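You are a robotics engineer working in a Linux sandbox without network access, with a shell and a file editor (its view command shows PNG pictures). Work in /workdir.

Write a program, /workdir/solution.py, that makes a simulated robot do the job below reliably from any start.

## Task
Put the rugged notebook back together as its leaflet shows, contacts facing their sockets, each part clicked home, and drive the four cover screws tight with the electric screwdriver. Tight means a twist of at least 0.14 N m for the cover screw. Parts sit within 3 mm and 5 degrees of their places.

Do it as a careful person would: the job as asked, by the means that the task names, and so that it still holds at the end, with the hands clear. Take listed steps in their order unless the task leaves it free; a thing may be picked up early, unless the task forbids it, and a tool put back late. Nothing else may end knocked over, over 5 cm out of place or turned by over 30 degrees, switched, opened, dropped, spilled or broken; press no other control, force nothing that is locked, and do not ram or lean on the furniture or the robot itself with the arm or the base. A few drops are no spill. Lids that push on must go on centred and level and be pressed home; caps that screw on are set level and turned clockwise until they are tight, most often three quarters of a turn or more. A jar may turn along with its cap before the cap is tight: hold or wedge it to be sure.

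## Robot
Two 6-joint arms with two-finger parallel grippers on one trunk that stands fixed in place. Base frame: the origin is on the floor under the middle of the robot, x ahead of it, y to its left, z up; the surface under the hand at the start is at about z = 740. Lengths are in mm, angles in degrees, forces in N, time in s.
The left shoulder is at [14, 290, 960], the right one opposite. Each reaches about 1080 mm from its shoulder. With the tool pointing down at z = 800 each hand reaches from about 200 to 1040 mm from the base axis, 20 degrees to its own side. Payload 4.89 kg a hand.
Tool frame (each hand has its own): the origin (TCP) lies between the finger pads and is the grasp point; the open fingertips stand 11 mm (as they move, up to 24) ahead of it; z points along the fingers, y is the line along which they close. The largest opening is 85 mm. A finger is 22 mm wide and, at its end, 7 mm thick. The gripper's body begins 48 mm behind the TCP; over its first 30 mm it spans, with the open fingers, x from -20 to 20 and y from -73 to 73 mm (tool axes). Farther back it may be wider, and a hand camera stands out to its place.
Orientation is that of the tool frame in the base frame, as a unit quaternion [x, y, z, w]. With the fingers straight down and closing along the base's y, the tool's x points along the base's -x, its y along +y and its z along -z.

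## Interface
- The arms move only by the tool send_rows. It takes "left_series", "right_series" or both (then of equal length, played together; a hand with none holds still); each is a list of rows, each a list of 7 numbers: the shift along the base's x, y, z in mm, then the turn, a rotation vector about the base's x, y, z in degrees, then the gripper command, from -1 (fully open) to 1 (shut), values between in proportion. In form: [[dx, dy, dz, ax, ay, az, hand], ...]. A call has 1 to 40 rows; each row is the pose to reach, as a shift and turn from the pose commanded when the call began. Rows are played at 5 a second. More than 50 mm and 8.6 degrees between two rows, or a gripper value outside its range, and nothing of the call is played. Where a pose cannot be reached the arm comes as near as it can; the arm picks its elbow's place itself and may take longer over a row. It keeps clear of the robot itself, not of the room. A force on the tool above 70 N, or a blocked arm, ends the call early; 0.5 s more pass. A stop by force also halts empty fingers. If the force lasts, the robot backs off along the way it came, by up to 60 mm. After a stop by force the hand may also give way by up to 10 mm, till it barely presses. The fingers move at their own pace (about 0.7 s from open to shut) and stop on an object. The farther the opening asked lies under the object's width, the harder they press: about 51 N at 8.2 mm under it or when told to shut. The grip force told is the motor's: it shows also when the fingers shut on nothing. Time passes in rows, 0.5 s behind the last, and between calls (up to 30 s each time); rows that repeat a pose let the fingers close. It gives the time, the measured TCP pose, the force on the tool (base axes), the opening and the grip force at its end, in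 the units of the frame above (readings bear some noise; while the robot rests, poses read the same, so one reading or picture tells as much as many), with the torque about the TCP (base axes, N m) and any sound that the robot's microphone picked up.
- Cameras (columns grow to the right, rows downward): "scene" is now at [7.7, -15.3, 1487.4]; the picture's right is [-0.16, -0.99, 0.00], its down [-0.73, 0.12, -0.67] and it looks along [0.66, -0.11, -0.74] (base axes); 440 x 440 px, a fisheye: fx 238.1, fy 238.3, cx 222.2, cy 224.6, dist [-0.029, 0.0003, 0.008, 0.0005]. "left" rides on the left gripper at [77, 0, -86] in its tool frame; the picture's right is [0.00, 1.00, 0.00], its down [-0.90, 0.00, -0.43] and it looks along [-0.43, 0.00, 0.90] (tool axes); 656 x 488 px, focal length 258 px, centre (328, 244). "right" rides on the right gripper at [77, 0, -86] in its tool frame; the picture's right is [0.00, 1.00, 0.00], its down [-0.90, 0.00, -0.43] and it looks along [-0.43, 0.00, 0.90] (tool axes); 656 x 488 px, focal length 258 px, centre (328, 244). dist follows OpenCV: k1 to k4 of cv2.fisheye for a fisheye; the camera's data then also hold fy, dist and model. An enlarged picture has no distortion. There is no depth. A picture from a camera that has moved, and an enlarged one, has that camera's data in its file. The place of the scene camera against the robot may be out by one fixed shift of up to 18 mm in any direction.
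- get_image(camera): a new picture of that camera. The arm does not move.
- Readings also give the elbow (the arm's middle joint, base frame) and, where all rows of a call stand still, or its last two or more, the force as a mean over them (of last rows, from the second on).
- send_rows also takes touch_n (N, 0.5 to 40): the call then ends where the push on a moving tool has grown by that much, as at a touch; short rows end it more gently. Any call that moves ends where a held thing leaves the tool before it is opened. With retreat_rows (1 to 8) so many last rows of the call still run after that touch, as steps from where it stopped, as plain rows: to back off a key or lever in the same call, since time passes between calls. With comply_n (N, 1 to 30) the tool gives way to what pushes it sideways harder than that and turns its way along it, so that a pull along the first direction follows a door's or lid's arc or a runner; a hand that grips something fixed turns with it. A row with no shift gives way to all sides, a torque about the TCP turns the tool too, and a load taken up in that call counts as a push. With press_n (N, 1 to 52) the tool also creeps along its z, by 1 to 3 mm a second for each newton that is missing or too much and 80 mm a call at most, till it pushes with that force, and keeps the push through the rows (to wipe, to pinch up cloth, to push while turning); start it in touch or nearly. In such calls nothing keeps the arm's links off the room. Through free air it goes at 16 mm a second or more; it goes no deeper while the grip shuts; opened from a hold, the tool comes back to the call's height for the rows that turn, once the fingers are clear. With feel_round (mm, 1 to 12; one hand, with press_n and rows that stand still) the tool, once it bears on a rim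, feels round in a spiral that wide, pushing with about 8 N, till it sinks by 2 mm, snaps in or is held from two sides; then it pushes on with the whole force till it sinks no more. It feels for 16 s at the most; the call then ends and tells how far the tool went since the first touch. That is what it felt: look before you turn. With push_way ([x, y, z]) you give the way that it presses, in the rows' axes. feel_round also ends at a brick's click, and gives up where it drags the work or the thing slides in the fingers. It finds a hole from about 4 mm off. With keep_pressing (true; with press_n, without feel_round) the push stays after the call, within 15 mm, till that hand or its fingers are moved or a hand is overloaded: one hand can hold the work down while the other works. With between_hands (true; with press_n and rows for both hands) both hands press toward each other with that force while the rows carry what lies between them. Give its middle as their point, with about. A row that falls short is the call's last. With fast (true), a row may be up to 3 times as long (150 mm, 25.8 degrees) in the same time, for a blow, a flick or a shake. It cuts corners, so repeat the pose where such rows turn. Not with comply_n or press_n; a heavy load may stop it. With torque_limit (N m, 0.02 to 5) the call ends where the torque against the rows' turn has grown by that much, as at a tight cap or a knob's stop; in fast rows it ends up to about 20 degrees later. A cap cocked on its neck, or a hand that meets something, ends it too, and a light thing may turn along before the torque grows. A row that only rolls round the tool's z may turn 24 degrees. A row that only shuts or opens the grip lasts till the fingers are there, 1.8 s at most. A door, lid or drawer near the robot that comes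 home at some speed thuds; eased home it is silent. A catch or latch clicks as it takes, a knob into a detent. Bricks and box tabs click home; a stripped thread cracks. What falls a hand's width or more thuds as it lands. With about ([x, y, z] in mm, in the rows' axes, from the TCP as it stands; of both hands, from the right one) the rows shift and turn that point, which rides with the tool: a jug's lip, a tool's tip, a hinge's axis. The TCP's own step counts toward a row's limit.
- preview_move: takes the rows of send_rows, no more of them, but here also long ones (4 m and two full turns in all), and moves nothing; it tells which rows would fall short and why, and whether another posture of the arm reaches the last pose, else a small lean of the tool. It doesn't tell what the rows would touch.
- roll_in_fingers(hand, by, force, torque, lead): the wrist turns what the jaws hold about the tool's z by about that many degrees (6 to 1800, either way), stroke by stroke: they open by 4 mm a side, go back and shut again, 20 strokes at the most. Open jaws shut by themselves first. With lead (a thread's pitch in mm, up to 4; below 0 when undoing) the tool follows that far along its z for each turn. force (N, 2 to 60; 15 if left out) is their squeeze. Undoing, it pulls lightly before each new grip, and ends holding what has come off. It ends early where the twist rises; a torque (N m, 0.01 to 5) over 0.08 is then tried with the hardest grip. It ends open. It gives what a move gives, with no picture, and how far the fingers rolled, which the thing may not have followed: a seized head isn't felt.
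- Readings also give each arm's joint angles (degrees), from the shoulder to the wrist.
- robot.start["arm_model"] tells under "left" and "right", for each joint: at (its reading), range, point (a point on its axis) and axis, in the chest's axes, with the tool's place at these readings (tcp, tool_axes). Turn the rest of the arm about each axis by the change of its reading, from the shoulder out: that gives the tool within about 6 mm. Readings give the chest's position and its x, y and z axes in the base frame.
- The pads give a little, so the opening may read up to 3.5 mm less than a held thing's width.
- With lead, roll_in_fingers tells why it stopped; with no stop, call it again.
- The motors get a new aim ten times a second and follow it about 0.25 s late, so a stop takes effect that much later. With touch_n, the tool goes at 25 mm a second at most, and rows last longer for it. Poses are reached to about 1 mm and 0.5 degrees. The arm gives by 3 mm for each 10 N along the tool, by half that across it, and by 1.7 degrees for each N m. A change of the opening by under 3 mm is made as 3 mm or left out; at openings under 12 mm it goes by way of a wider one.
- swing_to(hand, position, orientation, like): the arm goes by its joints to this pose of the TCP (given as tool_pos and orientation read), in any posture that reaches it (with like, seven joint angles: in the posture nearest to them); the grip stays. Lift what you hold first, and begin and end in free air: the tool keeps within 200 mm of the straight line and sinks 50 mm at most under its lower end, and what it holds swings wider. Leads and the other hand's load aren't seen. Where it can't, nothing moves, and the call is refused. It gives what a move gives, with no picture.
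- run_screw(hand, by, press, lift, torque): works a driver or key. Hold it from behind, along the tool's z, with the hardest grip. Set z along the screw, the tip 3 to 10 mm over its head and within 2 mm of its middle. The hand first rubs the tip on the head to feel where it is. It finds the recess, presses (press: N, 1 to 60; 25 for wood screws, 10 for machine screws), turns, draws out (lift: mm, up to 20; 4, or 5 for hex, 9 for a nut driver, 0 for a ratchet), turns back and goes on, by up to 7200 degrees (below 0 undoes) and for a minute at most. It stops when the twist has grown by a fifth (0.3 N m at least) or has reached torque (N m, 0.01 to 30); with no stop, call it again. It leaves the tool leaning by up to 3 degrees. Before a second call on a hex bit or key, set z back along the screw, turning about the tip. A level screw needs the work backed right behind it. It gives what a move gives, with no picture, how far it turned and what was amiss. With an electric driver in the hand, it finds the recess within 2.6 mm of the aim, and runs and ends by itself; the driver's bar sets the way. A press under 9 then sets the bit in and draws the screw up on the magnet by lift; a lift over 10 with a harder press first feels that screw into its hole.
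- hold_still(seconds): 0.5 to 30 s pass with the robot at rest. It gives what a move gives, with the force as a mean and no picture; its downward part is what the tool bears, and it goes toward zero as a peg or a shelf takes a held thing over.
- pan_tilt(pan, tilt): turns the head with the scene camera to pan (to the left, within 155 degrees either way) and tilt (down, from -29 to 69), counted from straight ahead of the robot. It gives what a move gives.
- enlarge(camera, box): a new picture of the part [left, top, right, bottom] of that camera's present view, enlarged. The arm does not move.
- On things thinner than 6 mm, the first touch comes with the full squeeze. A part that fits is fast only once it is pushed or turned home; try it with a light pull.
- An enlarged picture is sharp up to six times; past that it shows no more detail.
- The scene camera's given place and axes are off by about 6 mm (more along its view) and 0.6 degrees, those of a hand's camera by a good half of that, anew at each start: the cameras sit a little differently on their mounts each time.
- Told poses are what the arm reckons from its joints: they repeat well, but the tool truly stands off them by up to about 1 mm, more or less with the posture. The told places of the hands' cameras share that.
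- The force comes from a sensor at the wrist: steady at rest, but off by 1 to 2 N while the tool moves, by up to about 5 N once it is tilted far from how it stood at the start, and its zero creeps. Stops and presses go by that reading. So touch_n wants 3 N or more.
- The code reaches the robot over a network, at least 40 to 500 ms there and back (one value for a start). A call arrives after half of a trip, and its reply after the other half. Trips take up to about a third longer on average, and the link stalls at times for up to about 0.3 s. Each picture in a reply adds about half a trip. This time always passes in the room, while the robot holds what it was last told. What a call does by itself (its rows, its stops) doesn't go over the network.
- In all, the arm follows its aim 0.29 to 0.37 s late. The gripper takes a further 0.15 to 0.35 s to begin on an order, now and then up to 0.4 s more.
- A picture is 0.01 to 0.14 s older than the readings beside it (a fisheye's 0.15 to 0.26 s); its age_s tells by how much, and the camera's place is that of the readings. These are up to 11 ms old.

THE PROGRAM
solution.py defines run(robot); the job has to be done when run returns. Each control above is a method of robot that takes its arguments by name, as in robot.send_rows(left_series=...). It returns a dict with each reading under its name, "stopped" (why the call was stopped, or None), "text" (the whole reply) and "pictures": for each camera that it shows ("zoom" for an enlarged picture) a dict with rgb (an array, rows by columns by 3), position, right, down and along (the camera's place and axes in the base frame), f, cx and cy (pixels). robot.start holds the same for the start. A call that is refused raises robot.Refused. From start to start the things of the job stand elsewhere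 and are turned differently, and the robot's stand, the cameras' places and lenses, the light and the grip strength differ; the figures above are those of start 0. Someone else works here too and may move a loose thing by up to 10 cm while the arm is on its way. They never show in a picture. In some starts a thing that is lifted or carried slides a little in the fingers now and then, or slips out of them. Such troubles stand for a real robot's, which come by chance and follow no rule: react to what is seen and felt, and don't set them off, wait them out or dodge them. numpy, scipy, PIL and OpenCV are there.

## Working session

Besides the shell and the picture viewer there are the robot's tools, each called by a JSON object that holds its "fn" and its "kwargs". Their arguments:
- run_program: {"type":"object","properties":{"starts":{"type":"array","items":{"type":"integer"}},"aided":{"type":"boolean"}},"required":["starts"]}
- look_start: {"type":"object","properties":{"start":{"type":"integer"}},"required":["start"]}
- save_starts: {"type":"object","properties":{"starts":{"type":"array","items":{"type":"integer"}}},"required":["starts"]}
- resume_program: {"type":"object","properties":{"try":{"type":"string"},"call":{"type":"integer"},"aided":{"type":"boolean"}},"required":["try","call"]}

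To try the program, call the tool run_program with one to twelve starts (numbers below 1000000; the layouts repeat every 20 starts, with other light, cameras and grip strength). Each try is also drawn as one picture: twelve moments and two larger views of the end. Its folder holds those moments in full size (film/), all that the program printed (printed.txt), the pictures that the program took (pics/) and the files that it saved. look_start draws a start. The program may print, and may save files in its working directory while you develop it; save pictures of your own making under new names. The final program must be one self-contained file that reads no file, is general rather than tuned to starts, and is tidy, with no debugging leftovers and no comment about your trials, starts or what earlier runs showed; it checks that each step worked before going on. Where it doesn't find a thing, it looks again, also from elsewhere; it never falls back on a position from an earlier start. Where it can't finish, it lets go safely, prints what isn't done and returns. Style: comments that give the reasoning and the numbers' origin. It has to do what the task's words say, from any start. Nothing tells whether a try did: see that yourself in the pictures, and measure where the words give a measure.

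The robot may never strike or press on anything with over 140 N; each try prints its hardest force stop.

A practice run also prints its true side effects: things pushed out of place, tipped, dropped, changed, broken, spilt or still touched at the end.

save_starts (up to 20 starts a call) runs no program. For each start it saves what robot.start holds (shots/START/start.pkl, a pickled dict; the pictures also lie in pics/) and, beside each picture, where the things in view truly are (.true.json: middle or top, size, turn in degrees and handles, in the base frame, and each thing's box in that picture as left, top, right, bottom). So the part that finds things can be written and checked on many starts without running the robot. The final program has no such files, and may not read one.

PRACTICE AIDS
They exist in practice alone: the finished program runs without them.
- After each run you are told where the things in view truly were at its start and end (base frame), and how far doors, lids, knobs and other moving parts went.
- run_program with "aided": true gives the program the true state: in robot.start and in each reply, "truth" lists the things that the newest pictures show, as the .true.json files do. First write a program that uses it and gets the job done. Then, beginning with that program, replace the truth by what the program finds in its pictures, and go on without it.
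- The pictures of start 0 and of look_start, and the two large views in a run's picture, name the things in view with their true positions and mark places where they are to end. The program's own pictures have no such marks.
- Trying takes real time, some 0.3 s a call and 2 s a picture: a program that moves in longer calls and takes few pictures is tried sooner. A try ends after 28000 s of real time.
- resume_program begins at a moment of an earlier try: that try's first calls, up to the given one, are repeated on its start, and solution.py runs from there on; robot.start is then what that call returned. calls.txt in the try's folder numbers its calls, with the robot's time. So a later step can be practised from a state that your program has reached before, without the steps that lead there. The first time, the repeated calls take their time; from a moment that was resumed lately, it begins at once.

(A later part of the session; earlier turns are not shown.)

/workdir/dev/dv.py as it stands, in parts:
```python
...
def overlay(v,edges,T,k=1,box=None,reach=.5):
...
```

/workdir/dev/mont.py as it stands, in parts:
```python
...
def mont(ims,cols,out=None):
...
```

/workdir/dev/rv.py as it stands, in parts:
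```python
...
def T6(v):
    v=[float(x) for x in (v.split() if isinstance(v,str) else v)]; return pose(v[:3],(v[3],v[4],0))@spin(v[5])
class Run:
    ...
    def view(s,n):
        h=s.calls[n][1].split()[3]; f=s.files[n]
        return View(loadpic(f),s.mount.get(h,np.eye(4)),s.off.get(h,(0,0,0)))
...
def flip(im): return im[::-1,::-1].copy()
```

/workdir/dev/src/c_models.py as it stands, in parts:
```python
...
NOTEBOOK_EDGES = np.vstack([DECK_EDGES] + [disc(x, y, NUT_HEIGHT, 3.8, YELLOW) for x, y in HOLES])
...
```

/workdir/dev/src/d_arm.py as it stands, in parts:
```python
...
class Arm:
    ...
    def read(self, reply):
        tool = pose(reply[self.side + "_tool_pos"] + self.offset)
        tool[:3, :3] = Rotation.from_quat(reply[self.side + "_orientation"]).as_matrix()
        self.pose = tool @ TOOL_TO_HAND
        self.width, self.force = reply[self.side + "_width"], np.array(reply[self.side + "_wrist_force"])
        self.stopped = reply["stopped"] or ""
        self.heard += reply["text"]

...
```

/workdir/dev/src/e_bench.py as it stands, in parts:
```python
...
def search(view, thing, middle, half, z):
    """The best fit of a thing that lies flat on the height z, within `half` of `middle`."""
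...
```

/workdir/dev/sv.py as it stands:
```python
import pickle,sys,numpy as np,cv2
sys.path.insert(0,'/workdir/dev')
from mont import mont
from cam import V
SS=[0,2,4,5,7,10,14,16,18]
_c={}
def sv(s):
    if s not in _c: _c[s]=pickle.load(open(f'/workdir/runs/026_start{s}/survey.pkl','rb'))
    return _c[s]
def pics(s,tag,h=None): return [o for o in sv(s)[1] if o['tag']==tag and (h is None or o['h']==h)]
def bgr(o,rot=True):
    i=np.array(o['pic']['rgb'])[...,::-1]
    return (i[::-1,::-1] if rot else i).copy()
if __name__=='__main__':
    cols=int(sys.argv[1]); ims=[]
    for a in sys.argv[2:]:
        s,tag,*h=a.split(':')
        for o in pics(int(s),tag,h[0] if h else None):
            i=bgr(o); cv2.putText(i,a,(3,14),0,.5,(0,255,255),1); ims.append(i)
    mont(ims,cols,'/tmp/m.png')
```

```bash
cd /workdir; ls runs | tail -15; grep -n "=====\|TROUBLE\|check_notebook" runs/031_start0/log.txt | cut -c1-200 | head -70; sed -n 1,40p runs/031_start3/log.txt | cut -c1-220
```

```text
028_start1
028_start8
029_start1
029_start8
030_start8
031_start0
031_start12
031_start14
031_start16
031_start18
031_start3
031_start4
031_start5
031_start7
031_start9
1:===== 0 finding the notebook and the screwdriver call 0
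49:===== 1 fitting the memory module call 36
76:      fit check_notebook Fit(687.8 -185.0 739.9 -0.0 -0.0 0.0 s0.57 v1.00) d -0.1 -0.0 -0.1 -0.0 -0.0 0.1
77:    check_notebook left -> [687.8 -185.0 739.9 -0.0 -0.0 0.0] 0.0s
89:===== 2 fitting the hard disk call 59
120:      fit check_notebook Fit(687.8 -184.2 739.9 -0.0 0.0 0.1 s0.86 v0.40) d -0.1 0.8 -0.1 -0.0 0.0 0.2
121:    check_notebook left -> [687.8 -184.2 739.9 -0.0 0.0 0.1] 0.0s
133:===== 3 fitting the battery call 81
151:!!!!! TROUBLE fitting the battery it no longer lies where it was seen
152:===== 3 fitting the battery call 86
190:      fit check_notebook Fit(688.3 -185.1 740.0 -0.0 0.0 0.0 s0.52 v0.94) d 0.4 -0.1 -0.0 -0.0 0.0 0.1
191:    check_notebook left -> [688.3 -185.1 740.0 -0.0 0.0 0.0] 0.0s
202:===== 4 fitting the optical drive call 112
233:      fit check_notebook Fit(687.9 -185.0 740.0 0.0 0.0 -0.1 s0.00 v0.00) d 0.0 -0.0 0.0 0.0 0.0 -0.0
234:    check_notebook left -> [687.9 -185.0 740.0 0.0 0.0 -0.1] 0.0s
250:===== 5 fitting the base cover call 137
284:      fit check_notebook Fit(687.6 -184.8 739.9 0.0 0.0 -0.2 s0.28 v0.92) d -0.3 0.2 -0.1 0.0 0.0 -0.1
285:    check_notebook right -> [687.9 -185.0 740.0 0.0 0.0 -0.1] 0.0s
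298:!!!!! TROUBLE fitting the base cover it did not click
299:===== 5 fitting the base cover call 162
319:!!!!! TROUBLE fitting the base cover it slipped out of the fingers
320:===== 5 fitting the base cover call 171
354:      fit check_notebook Fit(687.7 -185.1 740.0 -0.0 0.0 -0.1 s0.29 v0.92) d -0.2 -0.1 -0.0 -0.0 0.0 -0.0
355:    check_notebook right -> [687.9 -185.0 740.0 0.0 0.0 -0.1] 0.0s
368:!!!!! TROUBLE fitting the base cover it did not click
369:===== 5 fitting the base cover call 195
403:      fit check_notebook Fit(688.1 -185.0 740.0 -0.0 -0.0 -0.0 s0.27 v0.91) d 0.3 -0.0 -0.0 -0.0 -0.0 0.1
404:    check_notebook right -> [687.9 -185.0 740.0 0.0 0.0 -0.1] 0.0s
417:!!!!! TROUBLE fitting the base cover it did not click
418:===== 5 fitting the base cover call 219
452:      fit check_notebook Fit(687.7 -185.2 740.0 -0.0 0.0 -0.1 s0.27 v0.92) d -0.2 -0.3 -0.0 -0.0 0.0 0.0
453:    check_notebook right -> [687.9 -185.0 740.0 0.0 0.0 -0.1] 0.0s
466:!!!!! TROUBLE fitting the base cover it did not click
467:===== 5 fitting the base cover call 243
501:      fit check_notebook Fit(687.6 -185.1 739.9 -0.0 0.0 -0.1 s0.26 v0.93) d -0.3 -0.1 -0.1 -0.0 0.0 -0.0
502:    check_notebook right -> [687.9 -185.0 740.0 0.0 0.0 -0.1] 0.0s
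515:!!!!! TROUBLE fitting the base cover it did not click
===== 0 finding the notebook and the screwdriver call 0
#1 t1 r pan_tilt {'pan': 0, 'tilt': 50} [556.4 -377.7 1030.4 -0.1 -0.0 0.1] F [-0.1, 0.0, -0.1] w 85.1  
#2 t4 l r11  [429.4 559.4 1050.0 0.0 0.1 -0.1] F [-0.1, -0.3, 0.0] w 85.1  
#3 t6 r r6  [430.1 -560.0 1049.9 -0.1 -0.1 0.1] F [0.1, -0.1, -0.5] w 85.1  
#4 t6 get_image scene None
#5 t6 enlarge scene [104, 185, 246, 328]
#6 t6 enlarge scene [198, 185, 341, 328]
#7 t6 enlarge scene [28, 188, 163, 324]
#8 t6 enlarge scene [281, 188, 417, 324]
#9 t6 enlarge scene [123, 130, 242, 249]
#10 t6 enlarge scene [203, 130, 322, 249]
#11 t6 enlarge scene [61, 134, 174, 247]
#12 t6 enlarge scene [270, 134, 384, 247]
    search notebook -> Fit(510.9 -125.7 741.2 -0.0 -1.0 0.1 s0.60 v1.00) 0.3s
    seen_in_survey notebook -> ([510.9 -125.7 741.2 -0.0 -1.0 0.1]) 2.7s
    search screwdriver -> Fit(716.7 -75.5 966.3 0.4 0.0 85.5 s0.54 v1.00) 0.2s
    seen_in_survey screwdriver -> ([716.7 -75.5 966.3 0.4 0.0 85.5]) 1.4s
#13 t15 r r11  [548.2 -125.4 961.4 -0.2 -0.0 0.1] F [-0.4, -0.3, -0.1] w 85.1  
#14 t15 enlarge right [141, 7, 515, 285] module[691, 83, 756]y-108t0 disk[667, 307, 749]y-165t0 pack[371, 268, 748]y63t0 drive[505, 232, 771]y180t90 cover[448, -401, 747]y-13t0 screw[716, -270, 752]y-124t0 screw[699, -29
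    search notebook@510.9 -125.7 741.2 -0.0 -1.0 0.1 -> Fit(492.9 -138.0 739.1 -0.3 0.1 -0.9 s0.43 v0.82) 0.2s
!!!!! TROUBLE finding the notebook and the screwdriver the notebook is not where it seemed to be
===== 0 finding the notebook and the screwdriver call 14
#15 t17 r pan_tilt {'pan': 0, 'tilt': 50} [548.4 -125.6 961.6 -0.1 -0.0 0.1] F [-0.2, -0.5, -0.1] w 85.1  
#16 t20 r r11  [429.8 -559.8 1050.0 -0.1 -0.1 0.1] F [0.2, 0.3, 0.3] w 85.1  
#17 t20 get_image scene None
#18 t20 enlarge scene [104, 185, 246, 328]
#19 t20 enlarge scene [198, 185, 341, 328]
#20 t20 enlarge scene [28, 188, 163, 324]
#21 t20 enlarge scene [281, 188, 417, 324]
#22 t20 enlarge scene [123, 130, 242, 249]
#23 t20 enlarge scene [203, 130, 322, 249]
#24 t20 enlarge scene [61, 134, 174, 247]
#25 t20 enlarge scene [270, 134, 384, 247]
    search notebook@510.9 -125.7 741.2 -0.0 -1.0 0.1 -> Fit(510.9 -125.6 741.2 -0.0 -1.0 0.2 s0.60 v1.00) 0.3s
    seen_in_survey notebook@510.9 -125.7 741.2 -0.0 -1.0 0.1 -> ([510.9 -125.6 741.2 -0.0 -1.0 0.2]) 2.6s
    search screwdriver -> Fit(716.6 -75.8 966.3 0.4 -0.0 174.4 s0.58 v1.00) 0.2s
    seen_in_survey screwdriver -> ([716.6 -75.8 966.3 0.4 -0.0 174.4]) 1.5s
#26 t28 r r11  [548.8 -125.4 961.6 -0.2 -0.0 0.1] F [-0.1, -0.4, 0.0] w 85.1  
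#27 t28 enlarge right [141, 6, 515, 284] module[691, 83, 756]y-108t0 disk[667, 307, 749]y-165t0 pack[371, 268, 748]y63t0 drive[505, 232, 771]y180t90 cover[448, -401, 747]y-13t0 screw[716, -270, 752]y-124t0 screw[699, -29
    search notebook@510.9 -125.6 741.2 -0.0 -1.0 0.2 -> Fit(492.9 -137.9 739.1 -0.3 0.1 -0.9 s0.41 v0.83) 0.2s
```

```bash
cd /workdir; sed -n 202,250p runs/031_start0/log.txt | cut -c1-200; cat > /tmp/a.py <<'E'
exec(open('/workdir/dev/rv.py').read())
ims=[]
for nm,T in (('031_start3','492.9 -138.0 739.1 -0.3 0.1 -0.9'),):
    r=Run(nm); v=r.view(14); ims.append(flip(overlay(v,NOTEBOOK_EDGES,T6(T))))
import re
r=Run('031_start5'); l=[x for x in r.L if 'search notebook@' in x][0]; print(l)
v=r.view(14); ims.append(flip(overlay(v,NOTEBOOK_EDGES,T6(re.search(r'Fit\((.*) s',l).group(1)))))
mont(ims,2,'/tmp/m.png')
E
python3 /tmp/a.py
```

```text
===== 4 fitting the optical drive call 112
    search optical drive -> Fit(705.4 203.7 759.8 -0.1 -0.4 -19.9 s0.58 v1.00) 0.3s
    search optical drive -> Fit(669.0 -206.3 758.7 0.1 0.5 -179.8 s0.54 v1.00) 0.3s
    seen_in_survey optical drive -> ([683.3 197.6 759.8 -0.1 -0.4 -19.9],[646.9 -212.4 758.7 0.1 0.5 -179.8]) 2.5s
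#113 t202 l r10  [689.0 198.5 938.4 0.1 -0.5 0.1] F [0.4, -0.5, -0.3] w 85.2  
#114 t202 enlarge left [149, 32, 514, 304] module[637, -128, 766]y-90t0 disk[639, -216, 767]y-90t0 pack[745, -186, 766]y-90t0 drive[686, 190, 771]y160t90 cover[641, -426, 747]y-86t0 screw[850, -367, 7
    search optical drive -> Fit(684.0 189.2 759.5 0.0 -0.0 -20.1 s0.97 v1.00) 0.1s
    settle_pose optical drive -> Fit(683.9 189.2 759.5 0.1 -0.0 -20.1 s0.97 v1.00) 0.0s
    locate optical drive@683.9 189.2 759.5 0.1 -0.0 -20.1 ->  2.6s
    choose -> (left,[0.0 68.0 37.9 0.0 0.0 0.0]) 0.0s
#115 t204 l r4  [707.3 253.0 842.4 0.2 -0.4 -19.8] F [0.0, -0.7, -0.3] w 21.6  
#116 t204 enlarge left [77, 130, 366, 345] module[637, -128, 766]y-90t0 disk[639, -216, 767]y-90t0 pack[745, -186, 766]y-90t0 drive[686, 190, 771]y160t90 cover[641, -426, 747]y-86t0 screw[850, -367, 7
    settle_pose optical drive@683.9 189.2 759.5 0.1 -0.0 -20.1 -> Fit(684.0 189.2 759.8 -0.0 -0.0 -20.1 s0.93 v1.00) 0.0s
      fit pick Fit(684.1 189.2 759.8 -0.1 0.0 -20.1 s0.95 v1.00) d 0.1 0.1 0.0 -0.1 0.0 -0.0
#117 t206 l r2  [707.1 252.8 812.5 0.2 -0.4 -19.8] F [-0.2, -0.3, 0.0] w 21.6  
#118 t208 l r10 {'touch_n': 4.0} [707.5 252.6 797.8 -0.2 -0.1 -20.0] F [0.2, -0.7, 0.2] w 21.6  
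#119 t211 l r4  [707.6 252.6 797.9 -0.2 -0.1 -20.0] F [0.2, -0.5, 0.5] w 9.9  
#120 t212 l r1  [707.4 253.0 805.8 -0.0 -0.1 -20.1] F [-0.2, -0.5, -2.2] w 9.9  
#121 t214 l r6  [689.4 193.5 805.5 -0.3 -0.2 -0.2] F [0.4, -0.2, -1.5] w 9.9  
#122 t214 enlarge left [0, 130, 377, 411] module[637, -128, 766]y-90t0 disk[639, -216, 767]y-90t0 pack[745, -186, 766]y-90t0 drive[691, 124, 778]y180t90 cover[641, -426, 747]y-86t0 screw[850, -367, 75
      fit true_grip Fit(689.6 192.0 804.2 -1.0 -0.3 -0.0 s0.77 v1.00) d 0.1 -1.5 -1.3 -0.7 -0.0 0.2
      fit true_grip Fit(690.9 192.0 803.2 -0.4 4.3 0.1 s0.48 v1.00) d 1.7 -1.5 -2.1 -0.1 -0.5 0.3
      fit true_grip Fit(687.9 191.9 806.5 0.2 -4.1 0.2 s0.47 v1.00) d -1.4 -1.6 1.1 0.5 1.1 0.4
      fit true_grip Fit(689.6 192.0 804.1 -1.0 -0.3 -0.0 s0.77 v1.00) d 0.2 -1.5 2.6 -0.7 -0.1 0.2
      fit true_grip Fit(690.1 191.9 802.1 -0.3 5.6 0.1 s0.37 v1.00) d 0.6 -1.6 0.7 0.0 0.8 0.3
      fit true_grip Fit(689.6 192.0 804.0 -1.1 -0.3 -0.0 s0.77 v1.00) d 0.4 -1.5 2.5 -0.7 4.9 0.2
      fit true_grip Fit(690.9 191.8 795.7 0.4 0.6 0.2 s0.40 v1.00) d 1.5 -1.7 -1.8 0.7 0.8 0.4
      fit true_grip Fit(690.3 191.8 796.8 0.1 4.3 0.2 s0.44 v1.00) d 0.9 -1.7 -0.6 0.4 -0.4 0.5
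      fit true_grip Fit(689.6 192.0 803.9 -1.1 -0.3 -0.0 s0.77 v1.00) d 0.7 -1.5 6.4 -0.8 4.9 0.3
    true_grip left optical drive@684.0 189.2 759.8 -0.0 -0.0 -20.1 -> [0.2 69.2 39.5 0.5 -0.1 -0.1] 0.1s
#123 t214 enlarge left [0, 0, 656, 488] module[637, -128, 766]y-90t0 disk[639, -216, 767]y-90t0 pack[745, -186, 766]y-90t0 drive[691, 124, 778]y180t90 cover[641, -426, 747]y-86t0 screw[850, -367, 752]
      fit check_notebook Fit(687.9 -185.0 740.0 0.0 0.0 -0.1 s0.00 v0.00) d 0.0 -0.0 0.0 0.0 0.0 -0.0
    check_notebook left -> [687.9 -185.0 740.0 0.0 0.0 -0.1] 0.0s
#124 t215 l r2  [689.4 194.9 799.0 0.3 -0.2 -0.2] F [0.3, -0.2, -1.6] w 9.9  
#125 t222 l r32 {'touch_n': 10} [689.0 78.3 799.6 0.5 0.2 -0.2] F [0.7, -0.7, -1.3] w 9.9  
#126 t224 l r4  [689.0 78.3 799.6 0.3 0.2 -0.2] F [0.4, -0.4, -0.2] w 22.5  
#127 t225 l r1  [688.3 78.6 829.1 0.3 0.2 -0.2] F [-0.3, -0.4, -1.2] w 22.5  
#128 t227 l r3  [682.1 104.5 827.8 0.2 0.1 -0.2] F [0.0, -0.7, -0.3] w 0.0  
#129 t228 l r3  [682.3 104.1 788.7 0.2 0.1 -0.2] F [0.1, -0.5, -0.1] w 0.0  
#130 t229 l r2  [682.3 104.2 788.7 0.2 0.1 -0.2] F [0.3, -0.6, 0.0] w 0.0  
#131 t234 l r22 {'touch_n': 8} [682.3 75.4 788.0 -0.3 0.1 0.3] F [0.2, 1.0, 0.2] w 0.0 stopped in row 20 (left hand): the force on the tool changed by as muc 
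#132 t236 l r8 {'press_n': 25, 'push_way': [-0.0013808304575137376, -0.9999990466531694, -0.0]} [683.1 75.1 788.0 0.3 0.2 0.5] F [-2.1, 25.4, 2.8] w 0.0  
#133 t239 l r8 {'press_n': 38, 'push_way': [-0.0013808304575137376, -0.9999990466531694, -0.0]} [683.2 60.7 788.3 0.3 0.2 0.6] F [-0.6, 23.4, 0.7] w 0.0  ['heard: snap']
#134 t240 l r2  [682.2 96.2 788.5 -0.3 0.1 0.3] F [-0.3, -0.9, -0.5] w 0.0  
#135 t241 l r1  [682.5 96.8 831.4 -0.3 0.1 0.3] F [0.5, -0.3, -1.0] w 0.0  
#136 t242 l r4  [735.4 -11.4 889.2 0.2 0.1 -0.2] F [-0.1, -0.2, -0.5] w 0.0  
#137 t242 enlarge left [198, 49, 482, 261] module[638, -141, 766]y-90t0 disk[639, -229, 767]y-90t0 pack[745, -200, 766]y-90t0 drive[691, -26, 772]y180t90 cover[641, -426, 747]y-86t0 screw[850, -367, 7
      fit check_seated Fit(690.8 -13.8 758.7 -0.1 0.3 0.0 s0.19 v1.00) d 2.4 -1.3 -1.1 -0.1 0.3 0.1
===== 5 fitting the base cover call 137
    search notebook@663.2 22.6 741.2 0.1 -1.4 -0.2 -> Fit(638.5 15.5 740.2 -0.0 -0.0 -0.8 s0.41 v0.73) 0.2s
```

View /tmp/m.png

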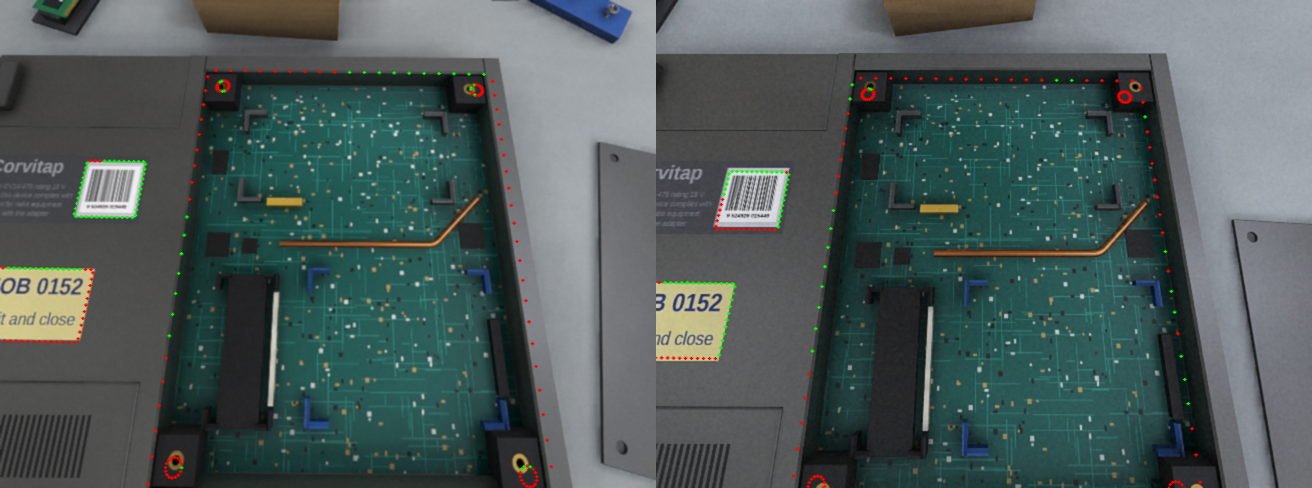

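```bash
cd /workdir; for s in 0 4 7 9 12 14 16 18; do echo "== $s"; grep "push_way" runs/031_start$s/log.txt | sed 's/, .push_way.*\]}/}/' | cut -c1-150; done; for s in 0 4 7 9 12 14 16 18; do echo "== $s snaps:" $(grep "snap" runs/031_start$s/log.txt | sed -E "s/.*(press_n': [0-9]+|touch_n': [0-9.]+).*/\1/" | tr '\n' ' '); done; sed -n 133,160p runs/031_start0/log.txt | cut -c1-220;  grep -B14 -A8 TROUBLE runs/031_start9/log.txt | cut -c1-220
```

```text
== 0
#132 t236 l r8 {'press_n': 25} [683.1 75.1 788.0 0.3 0.2 0.5] F [-2.1, 25.4, 2.8] w 0.0  
#133 t239 l r8 {'press_n': 38} [683.2 60.7 788.3 0.3 0.2 0.6] F [-0.6, 23.4, 0.7] w 0.0  ['heard: snap']
== 4
#122 t234 l r8 {'press_n': 25} [685.0 173.0 788.6 0.7 0.3 -0.0] F [-3.5, 25.2, 1.9] w 0.0  ['heard: snap']
== 7
#125 t227 l r8 {'press_n': 25} [483.9 272.5 788.6 0.7 -0.1 0.5] F [-0.7, 22.5, 3.9] w 0.0  ['heard: snap']
== 9
#134 t261 l r8 {'press_n': 25} [484.8 173.9 788.8 0.6 0.0 0.2] F [-1.4, 24.7, 5.3] w 0.0  ['heard: snap']
== 12
#126 t246 l r8 {'press_n': 25} [683.6 171.8 788.3 0.9 -0.1 0.7] F [-2.5, 25.6, 2.0] w 0.0  ['heard: snap']
== 14
#124 t261 l r8 {'press_n': 25} [582.8 273.2 788.6 0.7 0.0 0.3] F [-2.6, 24.8, 0.5] w 0.0  ['heard: snap']
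== 16
#127 t265 l r8 {'press_n': 25} [635.0 274.3 788.9 0.7 0.3 0.3] F [-2.2, 23.8, 2.4] w 0.0  
#128 t268 l r8 {'press_n': 38} [635.2 261.5 788.9 0.8 0.2 0.3] F [-0.9, 25.4, 1.7] w 0.0  ['heard: snap']
== 18
#131 t240 l r8 {'press_n': 25} [684.6 73.3 788.4 0.3 -0.2 0.3] F [-4.3, 24.5, 3.5] w 0.0  ['heard: snap']
== 0 snaps: press_n': 38 press_n': 38 press_n': 25 press_n': 38
== 4 snaps: press_n': 38 press_n': 25 press_n': 38 press_n': 25 press_n': 38
== 7 snaps: press_n': 38 press_n': 52 press_n': 38 press_n': 25 press_n': 38
== 9 snaps: press_n': 38 press_n': 25 press_n': 38 press_n': 25 press_n': 38
== 12 snaps: press_n': 52 press_n': 52 press_n': 52 press_n': 25 press_n': 52
== 14 snaps: press_n': 38 press_n': 38 press_n': 38 press_n': 25 press_n': 38
== 16 snaps: press_n': 38 press_n': 38 press_n': 38 press_n': 38
== 18 snaps: press_n': 38 press_n': 38 press_n': 25 press_n': 25 press_n': 38
===== 3 fitting the battery call 81
    search battery -> Fit(561.9 251.4 740.8 0.1 -0.6 -0.6 s0.74 v1.00) 0.2s
    search battery -> Fit(578.0 -458.3 738.1 -0.2 1.2 -175.9 s0.47 v1.00) 0.2s
    search battery -> Fit(909.4 -172.1 740.7 -0.0 -0.9 -178.3 s0.55 v1.00) 0.2s
    search battery -> Fit(809.8 551.5 739.5 -0.5 -0.2 -90.5 s0.48 v1.00) 0.2s
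    search battery -> Fit(640.6 -631.6 740.7 0.1 -0.6 0.6 s0.50 v1.00) 0.2s
    seen_in_survey battery -> ([539.8 245.3 740.8 0.1 -0.6 -0.6],[887.3 -178.2 740.7 -0.0 -0.9 -178.3]) 1.8s
#82 t149 l r12  [552.3 245.5 893.1 0.1 0.3 -0.1] F [0.1, -0.5, 0.0] w 85.2  
#83 t149 enlarge left [172, 59, 492, 297] module[638, -128, 766]y-90t0 disk[640, -216, 767]y-90t0 pack[549, 237, 748]y-91t0 drive[686, 190, 771]y160t90 cover[641, -426, 747]y-86t0 screw[850, -367, 752]y-88t0 screw[851, -
    search battery -> Fit(547.9 236.7 739.5 -0.0 0.0 -1.2 s0.96 v1.00) 0.1s
    settle_pose battery -> Fit(547.9 236.7 739.4 -0.0 -0.0 -1.2 s0.96 v1.00) 0.0s
    locate battery@547.9 236.7 739.4 -0.0 -0.0 -1.2 ->  1.9s
    choose -> (left,[0.0 0.0 25.0 0.0 0.0 90.0]) 0.0s
#84 t153 l r12  [547.8 236.7 831.6 -0.2 0.2 89.0] F [0.0, -0.3, 0.1] w 68.4  
#85 t154 l r2  [547.8 236.6 809.2 -0.2 0.2 88.9] F [0.1, -0.4, -0.4] w 68.4  
#86 t154 enlarge left [183, 132, 485, 356] module[638, -128, 766]y-90t0 disk[640, -216, 767]y-90t0 pack[570, 298, 749]y-93t0 drive[686, 190, 771]y160t90 cover[641, -426, 747]y-86t0 screw[850, -367, 752]y-88t0 screw[851, 
    settle_pose battery@547.9 236.7 739.4 -0.0 -0.0 -1.2 -> Fit(547.9 236.7 739.4 -0.1 -0.0 -1.2 s0.49 v1.00) 0.0s
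      fit pick Fit(547.8 236.7 739.4 -0.1 -0.0 -1.1 s0.02 v1.00) d -0.1 0.0 -0.0 -0.0 -0.0 0.1
!!!!! TROUBLE fitting the battery it no longer lies where it was seen
===== 3 fitting the battery call 86
#87 t156 l r1  [547.8 236.5 832.2 -0.2 0.0 88.9] F [0.2, -0.9, -0.4] w 85.2  
#88 t159 l r13  [560.8 236.9 893.2 -0.1 0.1 0.3] F [0.5, 0.0, -0.8] w 85.2  
#89 t159 enlarge left [173, 56, 495, 297] module[638, -128, 766]y-90t0 disk[640, -216, 767]y-90t0 pack[576, 314, 748]y-93t0 drive[686, 190, 771]y160t90 cover[641, -426, 747]y-86t0 screw[850, -367, 752]y-88t0 screw[851, -
    search battery@547.9 236.7 739.4 -0.0 -0.0 -1.2 -> Fit(572.6 270.5 739.1 -0.1 0.1 -2.5 s0.36 v1.00) 0.1s
    settle_pose battery@547.9 236.7 739.4 -0.0 -0.0 -1.2 -> Fit(572.7 270.7 738.7 -0.1 0.1 -2.6 s0.36 v1.00) 0.0s
#90 t159 enlarge left [173, 56, 495, 297] module[638, -128, 766]y-90t0 disk[640, -216, 767]y-90t0 pack[576, 314, 748]y-93t0 drive[686, 190, 771]y160t90 cover[641, -426, 747]y-86t0 screw[850, -367, 752]y-88t0 screw[851, -
    search battery@547.9 236.7 739.4 -0.0 -0.0 -1.2 -> Fit(572.7 270.6 739.1 -0.1 0.1 -2.5 s0.35 v1.00) 0.1s
    settle_pose battery@547.9 236.7 739.4 -0.0 -0.0 -1.2 -> Fit(572.8 270.8 738.7 -0.1 0.1 -2.6 s0.35 v1.00) 0.0s
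    search battery -> Fit(465.1 -159.2 740.2 0.1 0.0 90.2 s0.46 v1.00) 0.2s
    search battery -> Fit(381.9 -354.8 741.0 -0.0 -0.2 -169.7 s0.45 v1.00) 0.2s
    seen_in_survey battery -> ([354.2 250.2 740.3 0.0 0.0 167.0]) 1.8s
#82 t160 l r10  [367.6 250.2 893.5 -0.2 0.1 -0.2] F [0.1, -0.1, 0.5] w 85.1  
#83 t160 enlarge left [169, 54, 490, 293] module[438, -28, 766]y-90t0 disk[440, -116, 767]y-90t0 pack[355, 248, 748]y77t0 drive[507, 296, 771]y179t90 cover[461, -319, 747]y-80t0 screw[656, -263, 752]y-72t0 screw[665, -29
    search battery -> Fit(355.1 248.5 739.9 -0.0 0.0 166.7 s0.96 v1.00) 0.1s
    settle_pose battery -> Fit(355.1 248.5 739.9 -0.1 0.0 166.7 s0.96 v1.00) 0.0s
    locate battery@355.1 248.5 739.9 -0.1 0.0 166.7 ->  2.0s
    choose -> (left,[0.0 0.0 25.0 0.0 0.0 -90.0]) 0.0s
#84 t164 l r10  [354.8 248.7 832.5 0.1 -0.2 76.6] F [0.7, 0.0, -0.1] w 68.4  
#85 t165 l r2  [355.1 248.7 810.6 0.1 -0.2 76.5] F [-0.1, -0.1, 0.5] w 68.4  
#86 t165 enlarge left [180, 128, 478, 349] module[438, -28, 766]y-90t0 disk[440, -116, 767]y-90t0 pack[358, 312, 748]y77t0 drive[507, 296, 771]y179t90 cover[461, -319, 747]y-80t0 screw[656, -263, 752]y-72t0 screw[665, -2
    settle_pose battery@355.1 248.5 739.9 -0.1 0.0 166.7 -> Fit(355.1 248.5 739.8 -0.2 0.0 166.7 s0.54 v1.00) 0.0s
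      fit pick Fit(355.2 248.4 739.7 -0.2 0.1 166.8 s0.11 v1.00) d -0.1 0.1 -0.1 0.0 -0.0 0.2
!!!!! TROUBLE fitting the battery it no longer lies where it was seen
===== 3 fitting the battery call 86
#87 t167 l r1  [354.7 248.8 832.6 0.1 -0.2 76.5] F [0.1, 0.1, -0.1] w 85.1  
#88 t170 l r11  [368.8 248.1 894.1 0.1 0.1 -0.1] F [-0.1, 0.3, -0.4] w 85.1  
#89 t170 enlarge left [169, 54, 489, 292] module[438, -28, 766]y-90t0 disk[440, -116, 767]y-90t0 pack[358, 312, 748]y77t0 drive[507, 296, 771]y179t90 cover[461, -319, 747]y-80t0 screw[656, -263, 752]y-72t0 screw[665, -29
    search battery@355.1 248.5 739.9 -0.1 0.0 166.7 -> Fit(350.7 281.6 739.5 -0.0 -0.0 167.1 s0.34 v1.00) 0.1s
    settle_pose battery@355.1 248.5 739.9 -0.1 0.0 166.7 -> Fit(350.1 279.3 739.4 -0.0 -0.0 167.0 s0.34 v1.00) 0.0s
#90 t170 enlarge left [169, 54, 489, 292] module[438, -28, 766]y-90t0 disk[440, -116, 767]y-90t0 pack[358, 312, 748]y77t0 drive[507, 296, 771]y179t90 cover[461, -319, 747]y-80t0 screw[656, -263, 752]y-72t0 screw[665, -29
    search battery@355.1 248.5 739.9 -0.1 0.0 166.7 -> Fit(350.7 281.7 739.6 -0.0 -0.0 -12.9 s0.35 v1.00) 0.1s
```

```bash
cd /workdir; for s in 4 7 9 12 14 18; do echo "== $s nb:" $(grep "fit check_notebook" runs/031_start$s/log.txt | sed -E 's/.* (s[0-9.]+ v[0-9.]+)\) d ([-0-9.]+ [-0-9.]+).*/\1 (\2)/' | tr '\n' ' '); echo "   seated:" $(grep "fit check_seated" runs/031_start$s/log.txt | sed -E 's/.* (s[0-9.]+) v[0-9.]+\) d ([-0-9.]+ [-0-9.]+ [-0-9.]+).*/\1 (\2)/' | tr '\n' ' '); done; awk '/===== 6/,/===== 7/' runs/031_start7/log.txt | cut -c1-150; grep -c . runs/031_start7/log.txt; cat dev/dv.py | head -40
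```

```text
== 4 nb: s0.56 v1.00 (0.0 0.1) s0.40 v1.00 (0.0 -0.1) s0.56 v0.94 (0.3 0.1) s0.00 v0.00 (-0.0 0.0) s0.35 v0.89 (0.0 -0.1)
   seated: s1.00 (0.0 0.2 0.1) s0.69 (0.1 -0.9 -0.1) s0.84 (0.2 -1.0 -0.1) s0.22 (2.4 -0.6 1.6) s0.94 (-0.2 0.1 -0.7)
== 7 nb: s0.63 v1.00 (0.2 0.4) s0.42 v1.00 (-0.4 0.3) s0.61 v0.53 (0.2 -0.2) s0.00 v0.00 (-0.0 0.0) s0.39 v0.90 (0.1 0.2)
   seated: s1.00 (0.5 0.6 -0.0) s0.71 (-0.2 -0.7 -0.1) s0.87 (0.1 -1.2 -0.5) s0.15 (0.0 -0.6 1.4) s0.95 (0.3 -0.1 -0.6)
== 9 nb: s0.57 v1.00 (0.0 0.5) s0.45 v1.00 (-0.0 0.1) s0.76 v0.56 (0.2 -0.1) s0.00 v0.00 (0.0 0.0) s0.38 v0.92 (0.3 -0.5)
   seated: s1.00 (-0.3 0.2 0.3) s0.70 (0.3 -1.0 0.1) s0.82 (0.1 -0.7 -0.2) s0.22 (2.0 -1.0 1.8) s0.94 (0.2 -0.0 -0.7)
== 12 nb: s0.57 v1.00 (0.1 0.1) s0.44 v1.00 (-0.1 0.1) s0.62 v0.94 (0.3 0.1) s0.00 v0.00 (0.0 -0.0) s0.39 v0.92 (-0.3 -0.2)
   seated: s1.00 (0.5 0.7 0.1) s0.69 (-0.1 -0.5 -0.3) s0.93 (-0.0 -1.3 -0.1) s0.24 (-2.4 -1.1 2.2) s0.94 (0.1 -0.0 -0.8)
== 14 nb: s0.64 v1.00 (0.4 0.5) s0.47 v1.00 (-0.0 0.1) s0.72 v0.49 (0.1 0.2) s0.00 v0.00 (0.0 -0.0) s0.38 v0.93 (0.1 -0.1)
   seated: s1.00 (0.3 0.5 -0.0) s0.72 (0.1 -0.5 0.2) s0.91 (0.2 -1.3 -0.2) s0.15 (0.0 -0.6 1.4) s0.94 (0.0 -0.1 -0.6)
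== 18 nb: s0.50 v1.00 (0.0 0.3) s0.41 v1.00 (-0.6 0.3) s0.73 v0.56 (0.2 -0.4) s0.00 v0.00 (0.0 0.0) s0.40 v0.93 (0.0 0.4)
   seated: s1.00 (0.4 0.5 0.1) s0.77 (-0.1 -0.5 -0.1) s0.88 (0.3 -0.8 -0.5) s0.15 (0.0 -0.7 1.5) s0.94 (-0.0 -0.1 -0.7)
===== 6 setting screw 1 in its hole call 152
    search screw stand -> Fit(278.9 392.2 740.0 0.6 0.6 -47.1 s0.54 v1.00) 0.2s
    search screw stand -> Fit(296.1 -390.3 740.0 -0.5 0.5 47.8 s0.54 v1.00) 0.2s
    search screw stand -> Fit(850.1 128.7 740.0 0.0 0.0 -82.4 s0.57 v1.00) 0.2s
    search screw stand -> Fit(668.8 -129.2 739.7 0.0 0.1 165.6 s0.62 v1.00) 0.2s
    seen_in_survey screw stand -> ([657.6 -136.2 739.7 0.0 0.1 165.6],[838.9 121.8 740.0 0.0 0.0 -82.4],[267.7 385.3 740.0 0.6 0.6 -47.1]) 1.4s
#153 t280 r r6  [671.1 -136.6 885.7 -0.1 0.0 0.0] F [0.3, 0.1, 0.0] w 85.3  
#154 t280 enlarge right [174, 60, 484, 291] module[438, 72, 766]y-90t0 disk[440, -16, 767]y-90t0 pack[546, 14, 766]y-90t0 drive[491, 188, 772]y180t90 
    search screw stand -> Fit(659.0 -140.1 739.5 0.0 -0.0 165.7 s1.00 v1.00) 0.1s
    settle_pose screw stand -> Fit(659.0 -140.1 739.4 0.0 -0.0 165.7 s1.00 v1.00) 0.0s
    locate screw stand@659.0 -140.1 739.4 0.0 -0.0 165.7 ->  1.5s
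      fit screw_on_stand Fit(647.7 -183.7 743.3 0.0 -0.0 -0.0 s1.00 v1.00) d -0.2 0.0 -0.0 0.0 -0.0 -0.0
      fit screw_on_stand Fit(655.1 -154.6 743.4 -0.0 -0.0 -0.0 s1.00 v1.00) d -0.2 0.1 0.0 -0.0 -0.0 -0.0
      fit screw_on_stand Fit(662.5 -125.6 743.4 0.0 -0.0 0.0 s1.00 v1.00) d -0.2 -0.0 -0.0 0.0 -0.0 0.0
      fit screw_on_stand Fit(670.0 -96.5 743.4 0.0 -0.0 -0.0 s1.00 v1.00) d -0.2 0.0 0.0 0.0 -0.0 -0.0
    choose -> (right,[0.0 0.0 31.2 0.0 0.0 0.0]) 0.0s
#155 t282 r r2  [647.6 -184.4 831.7 -0.5 0.1 -0.1] F [0.0, 0.3, 0.0] w 20.0  
#156 t283 r r2  [647.6 -184.3 809.3 -0.5 0.1 -0.0] F [0.1, 0.1, 0.2] w 20.0  
#157 t283 enlarge right [276, 217, 385, 298] module[438, 72, 766]y-90t0 disk[440, -16, 767]y-90t0 pack[546, 14, 766]y-90t0 drive[491, 188, 772]y180t90
      fit screw_on_stand Fit(647.9 -183.8 743.4 0.0 -0.0 -0.0 s1.00 v1.00) d 0.2 -0.1 0.0 0.0 -0.0 -0.0
#158 t285 r r2  [647.5 -184.4 789.5 -0.5 0.2 -0.1] F [0.0, 0.0, 0.4] w 20.0  
#159 t287 r r10 {'touch_n': 4.0} [647.6 -183.4 773.9 -0.0 -0.5 -0.1] F [0.0, -0.2, 0.1] w 20.0  
#160 t290 r r4  [647.6 -183.4 773.9 -0.0 -0.3 -0.1] F [-0.1, 0.1, 0.3] w 8.9  
#161 t291 r r3  [647.6 -183.3 790.2 -0.0 -0.3 -0.1] F [0.3, 0.0, -0.2] w 8.9  
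#162 t292 r r2  [648.0 -183.2 831.5 -0.0 -0.3 -0.1] F [0.1, 0.1, 0.1] w 8.9  
#163 t294 r r5  [524.7 -183.4 832.0 -0.0 -0.3 -0.1] F [0.1, -0.1, -0.1] w 8.9  
#164 t297 r r10  [523.8 98.6 831.2 0.1 -0.8 -0.1] F [0.1, -0.3, -0.1] w 8.9  
#165 t298 r r4  [587.7 98.8 831.8 0.2 -0.8 -0.1] F [-0.1, -0.2, 0.1] w 8.9  
#166 t298 enlarge right [274, 246, 383, 327] module[438, 72, 766]y-90t0 disk[440, -16, 767]y-90t0 pack[546, 14, 766]y-90t0 drive[491, 188, 772]y180t90
#167 t300 r r2  [587.4 98.9 815.3 0.2 -0.8 -0.1] F [-0.1, -0.2, 0.2] w 8.9  
#168 t304 r r19 {'touch_n': 3} [588.8 98.0 803.4 -0.3 -0.6 0.3] F [0.8, -0.5, 0.0] w 8.9 stopped in row 16 (right hand): the force on the tool changed
#169 t306 r r4  [587.9 98.0 804.6 -0.3 -0.1 0.5] F [0.1, -0.1, 0.2] w 20.5  
#170 t307 r r2  [588.2 98.1 849.2 -0.3 -0.1 0.5] F [0.2, 0.0, -0.1] w 20.5  
#171 t307 enlarge right [275, 204, 384, 286] module[438, 72, 766]y-90t0 disk[440, -16, 767]y-90t0 pack[546, 14, 766]y-90t0 drive[491, 188, 772]y180t90
===== 7 setting screw 2 in its hole call 171
452
import sys,time,pickle,glob,json,os
sys.path.insert(0,'/workdir/dev')
from sv import *
for f in sorted(glob.glob('/workdir/dev/src/[a-c]_*.py')): exec(compile(open(f).read(),f,'exec'))
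np.set_printoptions(precision=2,suppress=True,linewidth=200)
def overlay(v,edges,T,k=1,box=None,reach=.5):
    im=np.clip(v.image[...,::-1],0,255).astype(np.uint8)
    loc=placed(edges,inv(v.camera)@T); at,across,scale,vis,met=nearest_edges(v,loc,reach); uv=v.pixels(loc[:,:3])
    ok=met&(np.abs(((uv-at)*across).sum(1))*scale<np.maximum(.4,.8*scale))
    if box is None: box=(0,0,656,488)
    x0,y0,x1,y1=[int(b) for b in box]; x0=max(x0,0);y0=max(y0,0)
    im=cv2.resize(im[y0:y1,x0:x1],None,fx=k,fy=k,interpolation=cv2.INTER_CUBIC)
    for p,o in zip(uv,ok):
        q=((p-(x0,y0)+.5)*k-.5)
        if np.all(np.abs(q)<5000): cv2.circle(im,tuple(np.round(q*16).astype(int)),16,(0,255,0) if o else (0,0,255),-1,cv2.LINE_AA,4)
    return im
def ortho(v,T,xr,yr,z,s,step=10,gamma=1.,grid=True):
    X,Y=np.meshgrid(xr[1]-(np.arange(int((xr[1]-xr[0])*s)))/s,yr[1]-(np.arange(int((yr[1]-yr[0])*s)))/s,indexing='ij')
    im=v.sample(v.project(apply(T,np.dstack([X,Y,X*0+z]))))[...,::-1]
    im=np.ascontiguousarray((255*np.clip(im/255,0,1)**gamma).astype(np.uint8))
    if not grid: return im
    ov=im.copy()
    for x in np.arange(np.ceil(xr[0]/step)*step,xr[1],step):
        r=int(round((xr[1]-x)*s)); cv2.line(ov,(0,r),(im.shape[1],r),(255,0,255),1)
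        for i in(im,ov): cv2.putText(i,f'{x:g}',(0,r-2),0,0.35,(0,255,255),1)
    for y in np.arange(np.ceil(yr[0]/step)*step,yr[1],step):
        c=int(round((yr[1]-y)*s)); cv2.line(ov,(c,0),(c,im.shape[0]),(255,0,255),1)
        for i in(im,ov): cv2.putText(i,f'{y:g}',(c+2,10),0,0.35,(0,255,255),1)
    return cv2.addWeighted(im,0.7,ov,0.3,0)
def loadpic(f):
    d=json.load(open(f[:-4]+'.json')); d['rgb']=cv2.imread(f)[...,::-1]; return d
def xyzr(T): return np.r_[T[:3,3],lean_and_yaw(T)[0][:2],yaw_of(T)]
NAMES=dict(memory='short memory module',disk='tabbed hard disk',battery='flat battery pack',drive='modular optical drive',cover='vented base cover',stand='blue screw stand',driver='electric cross screwdriver')
def truepose(t,k):
    z=dict(memory=754,drive=759.3,driver=966).get(k)
    if z is None or abs(t['foot_top_z'][k=='driver']-z)>1.5: z=t['foot_top_z'][k=='driver']
    return pose((t['centre'][0],t['centre'][1],z),(0,0,t['yaw']+(-180 if k=='drive' else 90)))
SC=[1,3,4,6,8,9,12,13,15,16,18,19]
def scene(s): return {o['tag']:o for o in pickle.load(open(f'/workdir/runs/027_start{s}/scene.pkl','rb'))}
```

```bash
cd /workdir; cat > /tmp/a.py <<'E'
exec(open('/workdir/dev/rv.py').read())
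ims=[]
r=Run('031_start7')
ns=sorted(r.files); print(ns)
sel=[166,171]+[n for n in ns if n>171 and '[27' in r.calls[n][1]][1:3]+ [n for n in ns if n>235][:8]
print(sel)
for n in sel[:9]:
    im=flip(cv2.imread(r.files[n])); cv2.putText(im,str(n),(5,30),0,1,(0,255,255),2); ims.append(cv2.resize(im,None,fx=.66,fy=.66,interpolation=cv2.INTER_AREA))
mont(ims,3,'/tmp/m.png')
E
python3 /tmp/a.py;  awk '/===== 10/,/END/' runs/031_start7/log.txt | grep -v "search\|fit true" | sed 's/ module.*//' | cut -c1-250
```

```text
[4, 5, 6, 7, 8, 9, 10, 11, 12, 14, 16, 18, 20, 22, 25, 27, 29, 31, 33, 37, 39, 42, 48, 49, 59, 61, 64, 70, 71, 82, 84, 87, 94, 95, 105, 107, 109, 115, 116, 129, 132, 135, 142, 143, 152, 154, 157, 166, 171, 175, 178, 185, 190, 192, 195, 202, 207, 209, 212, 219, 224, 227, 229, 233, 236, 238, 242, 244, 248, 250, 254, 256, 260, 262]
[166, 171, 185, 190, 236, 238, 242, 244, 248, 250, 254, 256]
===== 10 driving the screws and putting the screwdriver back call 224
#225 t392 r r13  [429.9 -559.9 1050.1 0.1 0.2 0.1] F [0.0, 0.2, 0.0] w 20.5  
#226 t396 l r13  [698.8 103.2 1076.7 0.3 0.3 0.0] F [0.8, 0.5, 0.3] w 85.3  
#227 t396 enlarge left [208, 100, 438, 271]
    settle_pose screwdriver@674.5 103.4 965.6 0.1 -0.3 -89.2 -> Fit(674.5 103.5 965.9 0.1 -0.3 -89.3 s0.89 v1.00) 0.0s
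    locate screwdriver@674.5 103.5 965.9 0.1 -0.3 -89.3 ->  0.1s
    choose -> (left,[0.0 0.0 -26.0 0.0 0.0 90.0]) 0.0s
#228 t397 l r3  [674.5 104.4 1000.4 0.3 0.0 0.7] F [1.5, -0.2, 0.2] w 70.5  
#229 t397 enlarge left [229, 176, 414, 314]
      fit take_driver Fit(674.5 103.4 966.3 0.1 -0.4 -89.1 s0.89 v1.00) d 0.1 -0.0 0.4 0.0 -0.0 0.3
#230 t399 l r2  [674.5 103.4 955.6 0.3 0.0 0.6] F [0.4, 0.2, 0.7] w 70.5  
#231 t402 l r10 {'touch_n': 4.0} [675.0 103.6 940.2 0.3 -0.5 1.3] F [0.5, 0.2, 0.1] w 70.5  
#232 t404 l r4  [675.0 103.6 940.4 0.3 -0.5 1.3] F [0.9, 0.1, 0.0] w 42.1  
#233 t404 enlarge left [171, 192, 473, 417]
    true_grip left screwdriver@674.5 103.5 965.9 0.1 -0.3 -89.3 -> [1.0 0.4 -25.5 0.1 0.5 90.3] 0.0s
#234 t409 l r21  [676.2 103.1 1020.7 0.6 -0.1 1.6] F [0.0, -0.2, -3.8] w 42.1  
#235 t411 l r5  [588.5 97.9 1016.8 0.3 -0.3 0.3] F [1.3, -0.3, -3.5] w 42.1  
#236 t411 enlarge left [175, 191, 476, 415]
    true_grip left screwdriver@674.5 103.5 965.9 0.1 -0.3 -89.3 -> [0.8 0.3 -25.7 0.4 0.4 90.3] 0.0s
#237 t413 l r4  [588.6 97.9 987.8 0.3 -0.3 0.3] F [0.5, 0.4, -2.6] w 42.1  
#238 t413 enlarge left [270, 153, 379, 234]
#239 t437 l run_screw {'by': 7200, 'press': 12, 'lift': 4} [585.5 96.6 975.7 0.8 -1.1 2.1] F [0.3, 0.3, -5.8] w 42.1 the twist has grown ['heard: click', 'turned: 0.0']
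#240 t438 l r2  [585.0 96.5 1021.6 0.8 -1.2 1.8] F [0.4, 0.0, -4.3] w 42.1  
#241 t440 l r7  [588.0 -67.9 1017.0 0.3 -0.7 -0.1] F [1.0, -0.1, -3.1] w 42.1  
#242 t440 enlarge left [174, 191, 476, 416]
    true_grip left screwdriver@674.5 103.5 965.9 0.1 -0.3 -89.3 -> [0.9 0.5 -25.9 0.3 0.6 90.1] 0.0s
#243 t442 l r4  [589.9 -68.7 987.7 0.8 -0.2 -0.0] F [0.4, 0.2, -3.6] w 42.1  
#244 t442 enlarge left [269, 153, 378, 234]
#245 t467 l run_screw {'by': 7200, 'press': 12, 'lift': 4} [586.3 -69.9 975.8 0.8 -1.0 1.6] F [0.2, 0.2, -5.3] w 42.1 the twist has grown ['heard: click', 'turned: 0.0']
#246 t468 l r2  [585.8 -69.7 1021.6 0.8 -1.0 1.4] F [1.0, 0.4, -3.5] w 42.1  
#247 t471 l r10  [393.7 96.1 1017.3 0.7 -0.1 -0.0] F [0.7, 0.1, -3.2] w 42.1  
#248 t471 enlarge left [174, 191, 476, 416]
    true_grip left screwdriver@674.5 103.5 965.9 0.1 -0.3 -89.3 -> [0.7 0.7 -25.7 0.4 0.4 90.1] 0.0s
#249 t473 l r4  [392.4 97.3 988.5 0.2 -0.6 0.0] F [0.2, 0.3, -2.7] w 42.1  
#250 t473 enlarge left [270, 152, 379, 234]
#251 t498 l run_screw {'by': 7200, 'press': 12, 'lift': 4} [389.8 95.8 975.8 0.9 -1.1 1.7] F [0.7, 0.1, -6.2] w 42.1 the twist has grown ['heard: click', 'turned: 0.0']
#252 t500 l r2  [389.3 95.7 1022.1 0.9 -1.1 1.6] F [1.0, 0.1, -3.4] w 42.1  
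#253 t502 l r7  [394.4 -69.2 1017.0 0.3 -0.2 0.0] F [0.8, 0.9, -3.8] w 42.1  
#254 t502 enlarge left [174, 191, 475, 415]
    true_grip left screwdriver@674.5 103.5 965.9 0.1 -0.3 -89.3 -> [0.7 0.1 -25.9 0.4 0.3 89.9] 0.0s
#255 t504 l r4  [394.1 -69.5 987.6 0.3 -0.3 -0.0] F [0.5, 0.2, -2.7] w 42.1  
#256 t504 enlarge left [270, 152, 380, 234]
#257 t528 l run_screw {'by': 7200, 'press': 12, 'lift': 4} [389.8 -67.5 975.9 0.0 -1.3 1.8] F [0.7, 0.2, -6.1] w 42.1 the twist has grown ['heard: click', 'turned: 0.0']
#258 t530 l r2  [389.9 -67.5 1021.9 0.0 -1.1 1.6] F [0.6, 0.4, -3.6] w 42.1  
#259 t533 l r13  [614.9 193.9 1020.3 0.1 -0.6 0.1] F [0.2, 0.0, -3.0] w 42.1  
#260 t533 enlarge left [125, 140, 358, 314]
      fit put_driver_back Fit(675.5 104.3 809.5 0.0 -0.2 -179.4 s0.38 v1.00) d 0.7 -0.3 -0.0 -0.0 -0.0 -0.0
#261 t535 l r5  [676.1 103.2 1019.0 0.2 -0.3 0.6] F [0.5, 0.5, -3.2] w 42.1  
#262 t535 enlarge left [173, 191, 475, 416]
    true_grip left screwdriver@674.5 103.5 965.9 0.1 -0.3 -89.3 -> [1.0 0.3 -25.7 0.4 0.2 89.9] 0.0s
#263 t537 l r2  [676.0 103.5 1019.1 0.2 -0.3 0.6] F [0.5, 0.2, -2.9] w 42.1  
#264 t542 l r21 {'touch_n': 6} [676.3 103.4 940.4 0.2 -0.3 0.6] F [0.5, -0.2, -0.1] w 42.1  
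#265 t544 l r4  [675.4 103.5 939.6 0.2 -0.5 0.6] F [0.5, -0.1, 0.5] w 70.5  
#266 t545 l r2  [675.5 103.5 999.7 0.2 -0.5 0.6] F [-0.2, -0.1, 0.2] w 70.5  
#267 t548 l r12  [429.5 559.7 1049.6 0.2 -0.2 -0.0] F [0.5, 0.0, 0.3] w 70.5  
END t 548.2 cpu 22.408985019
```

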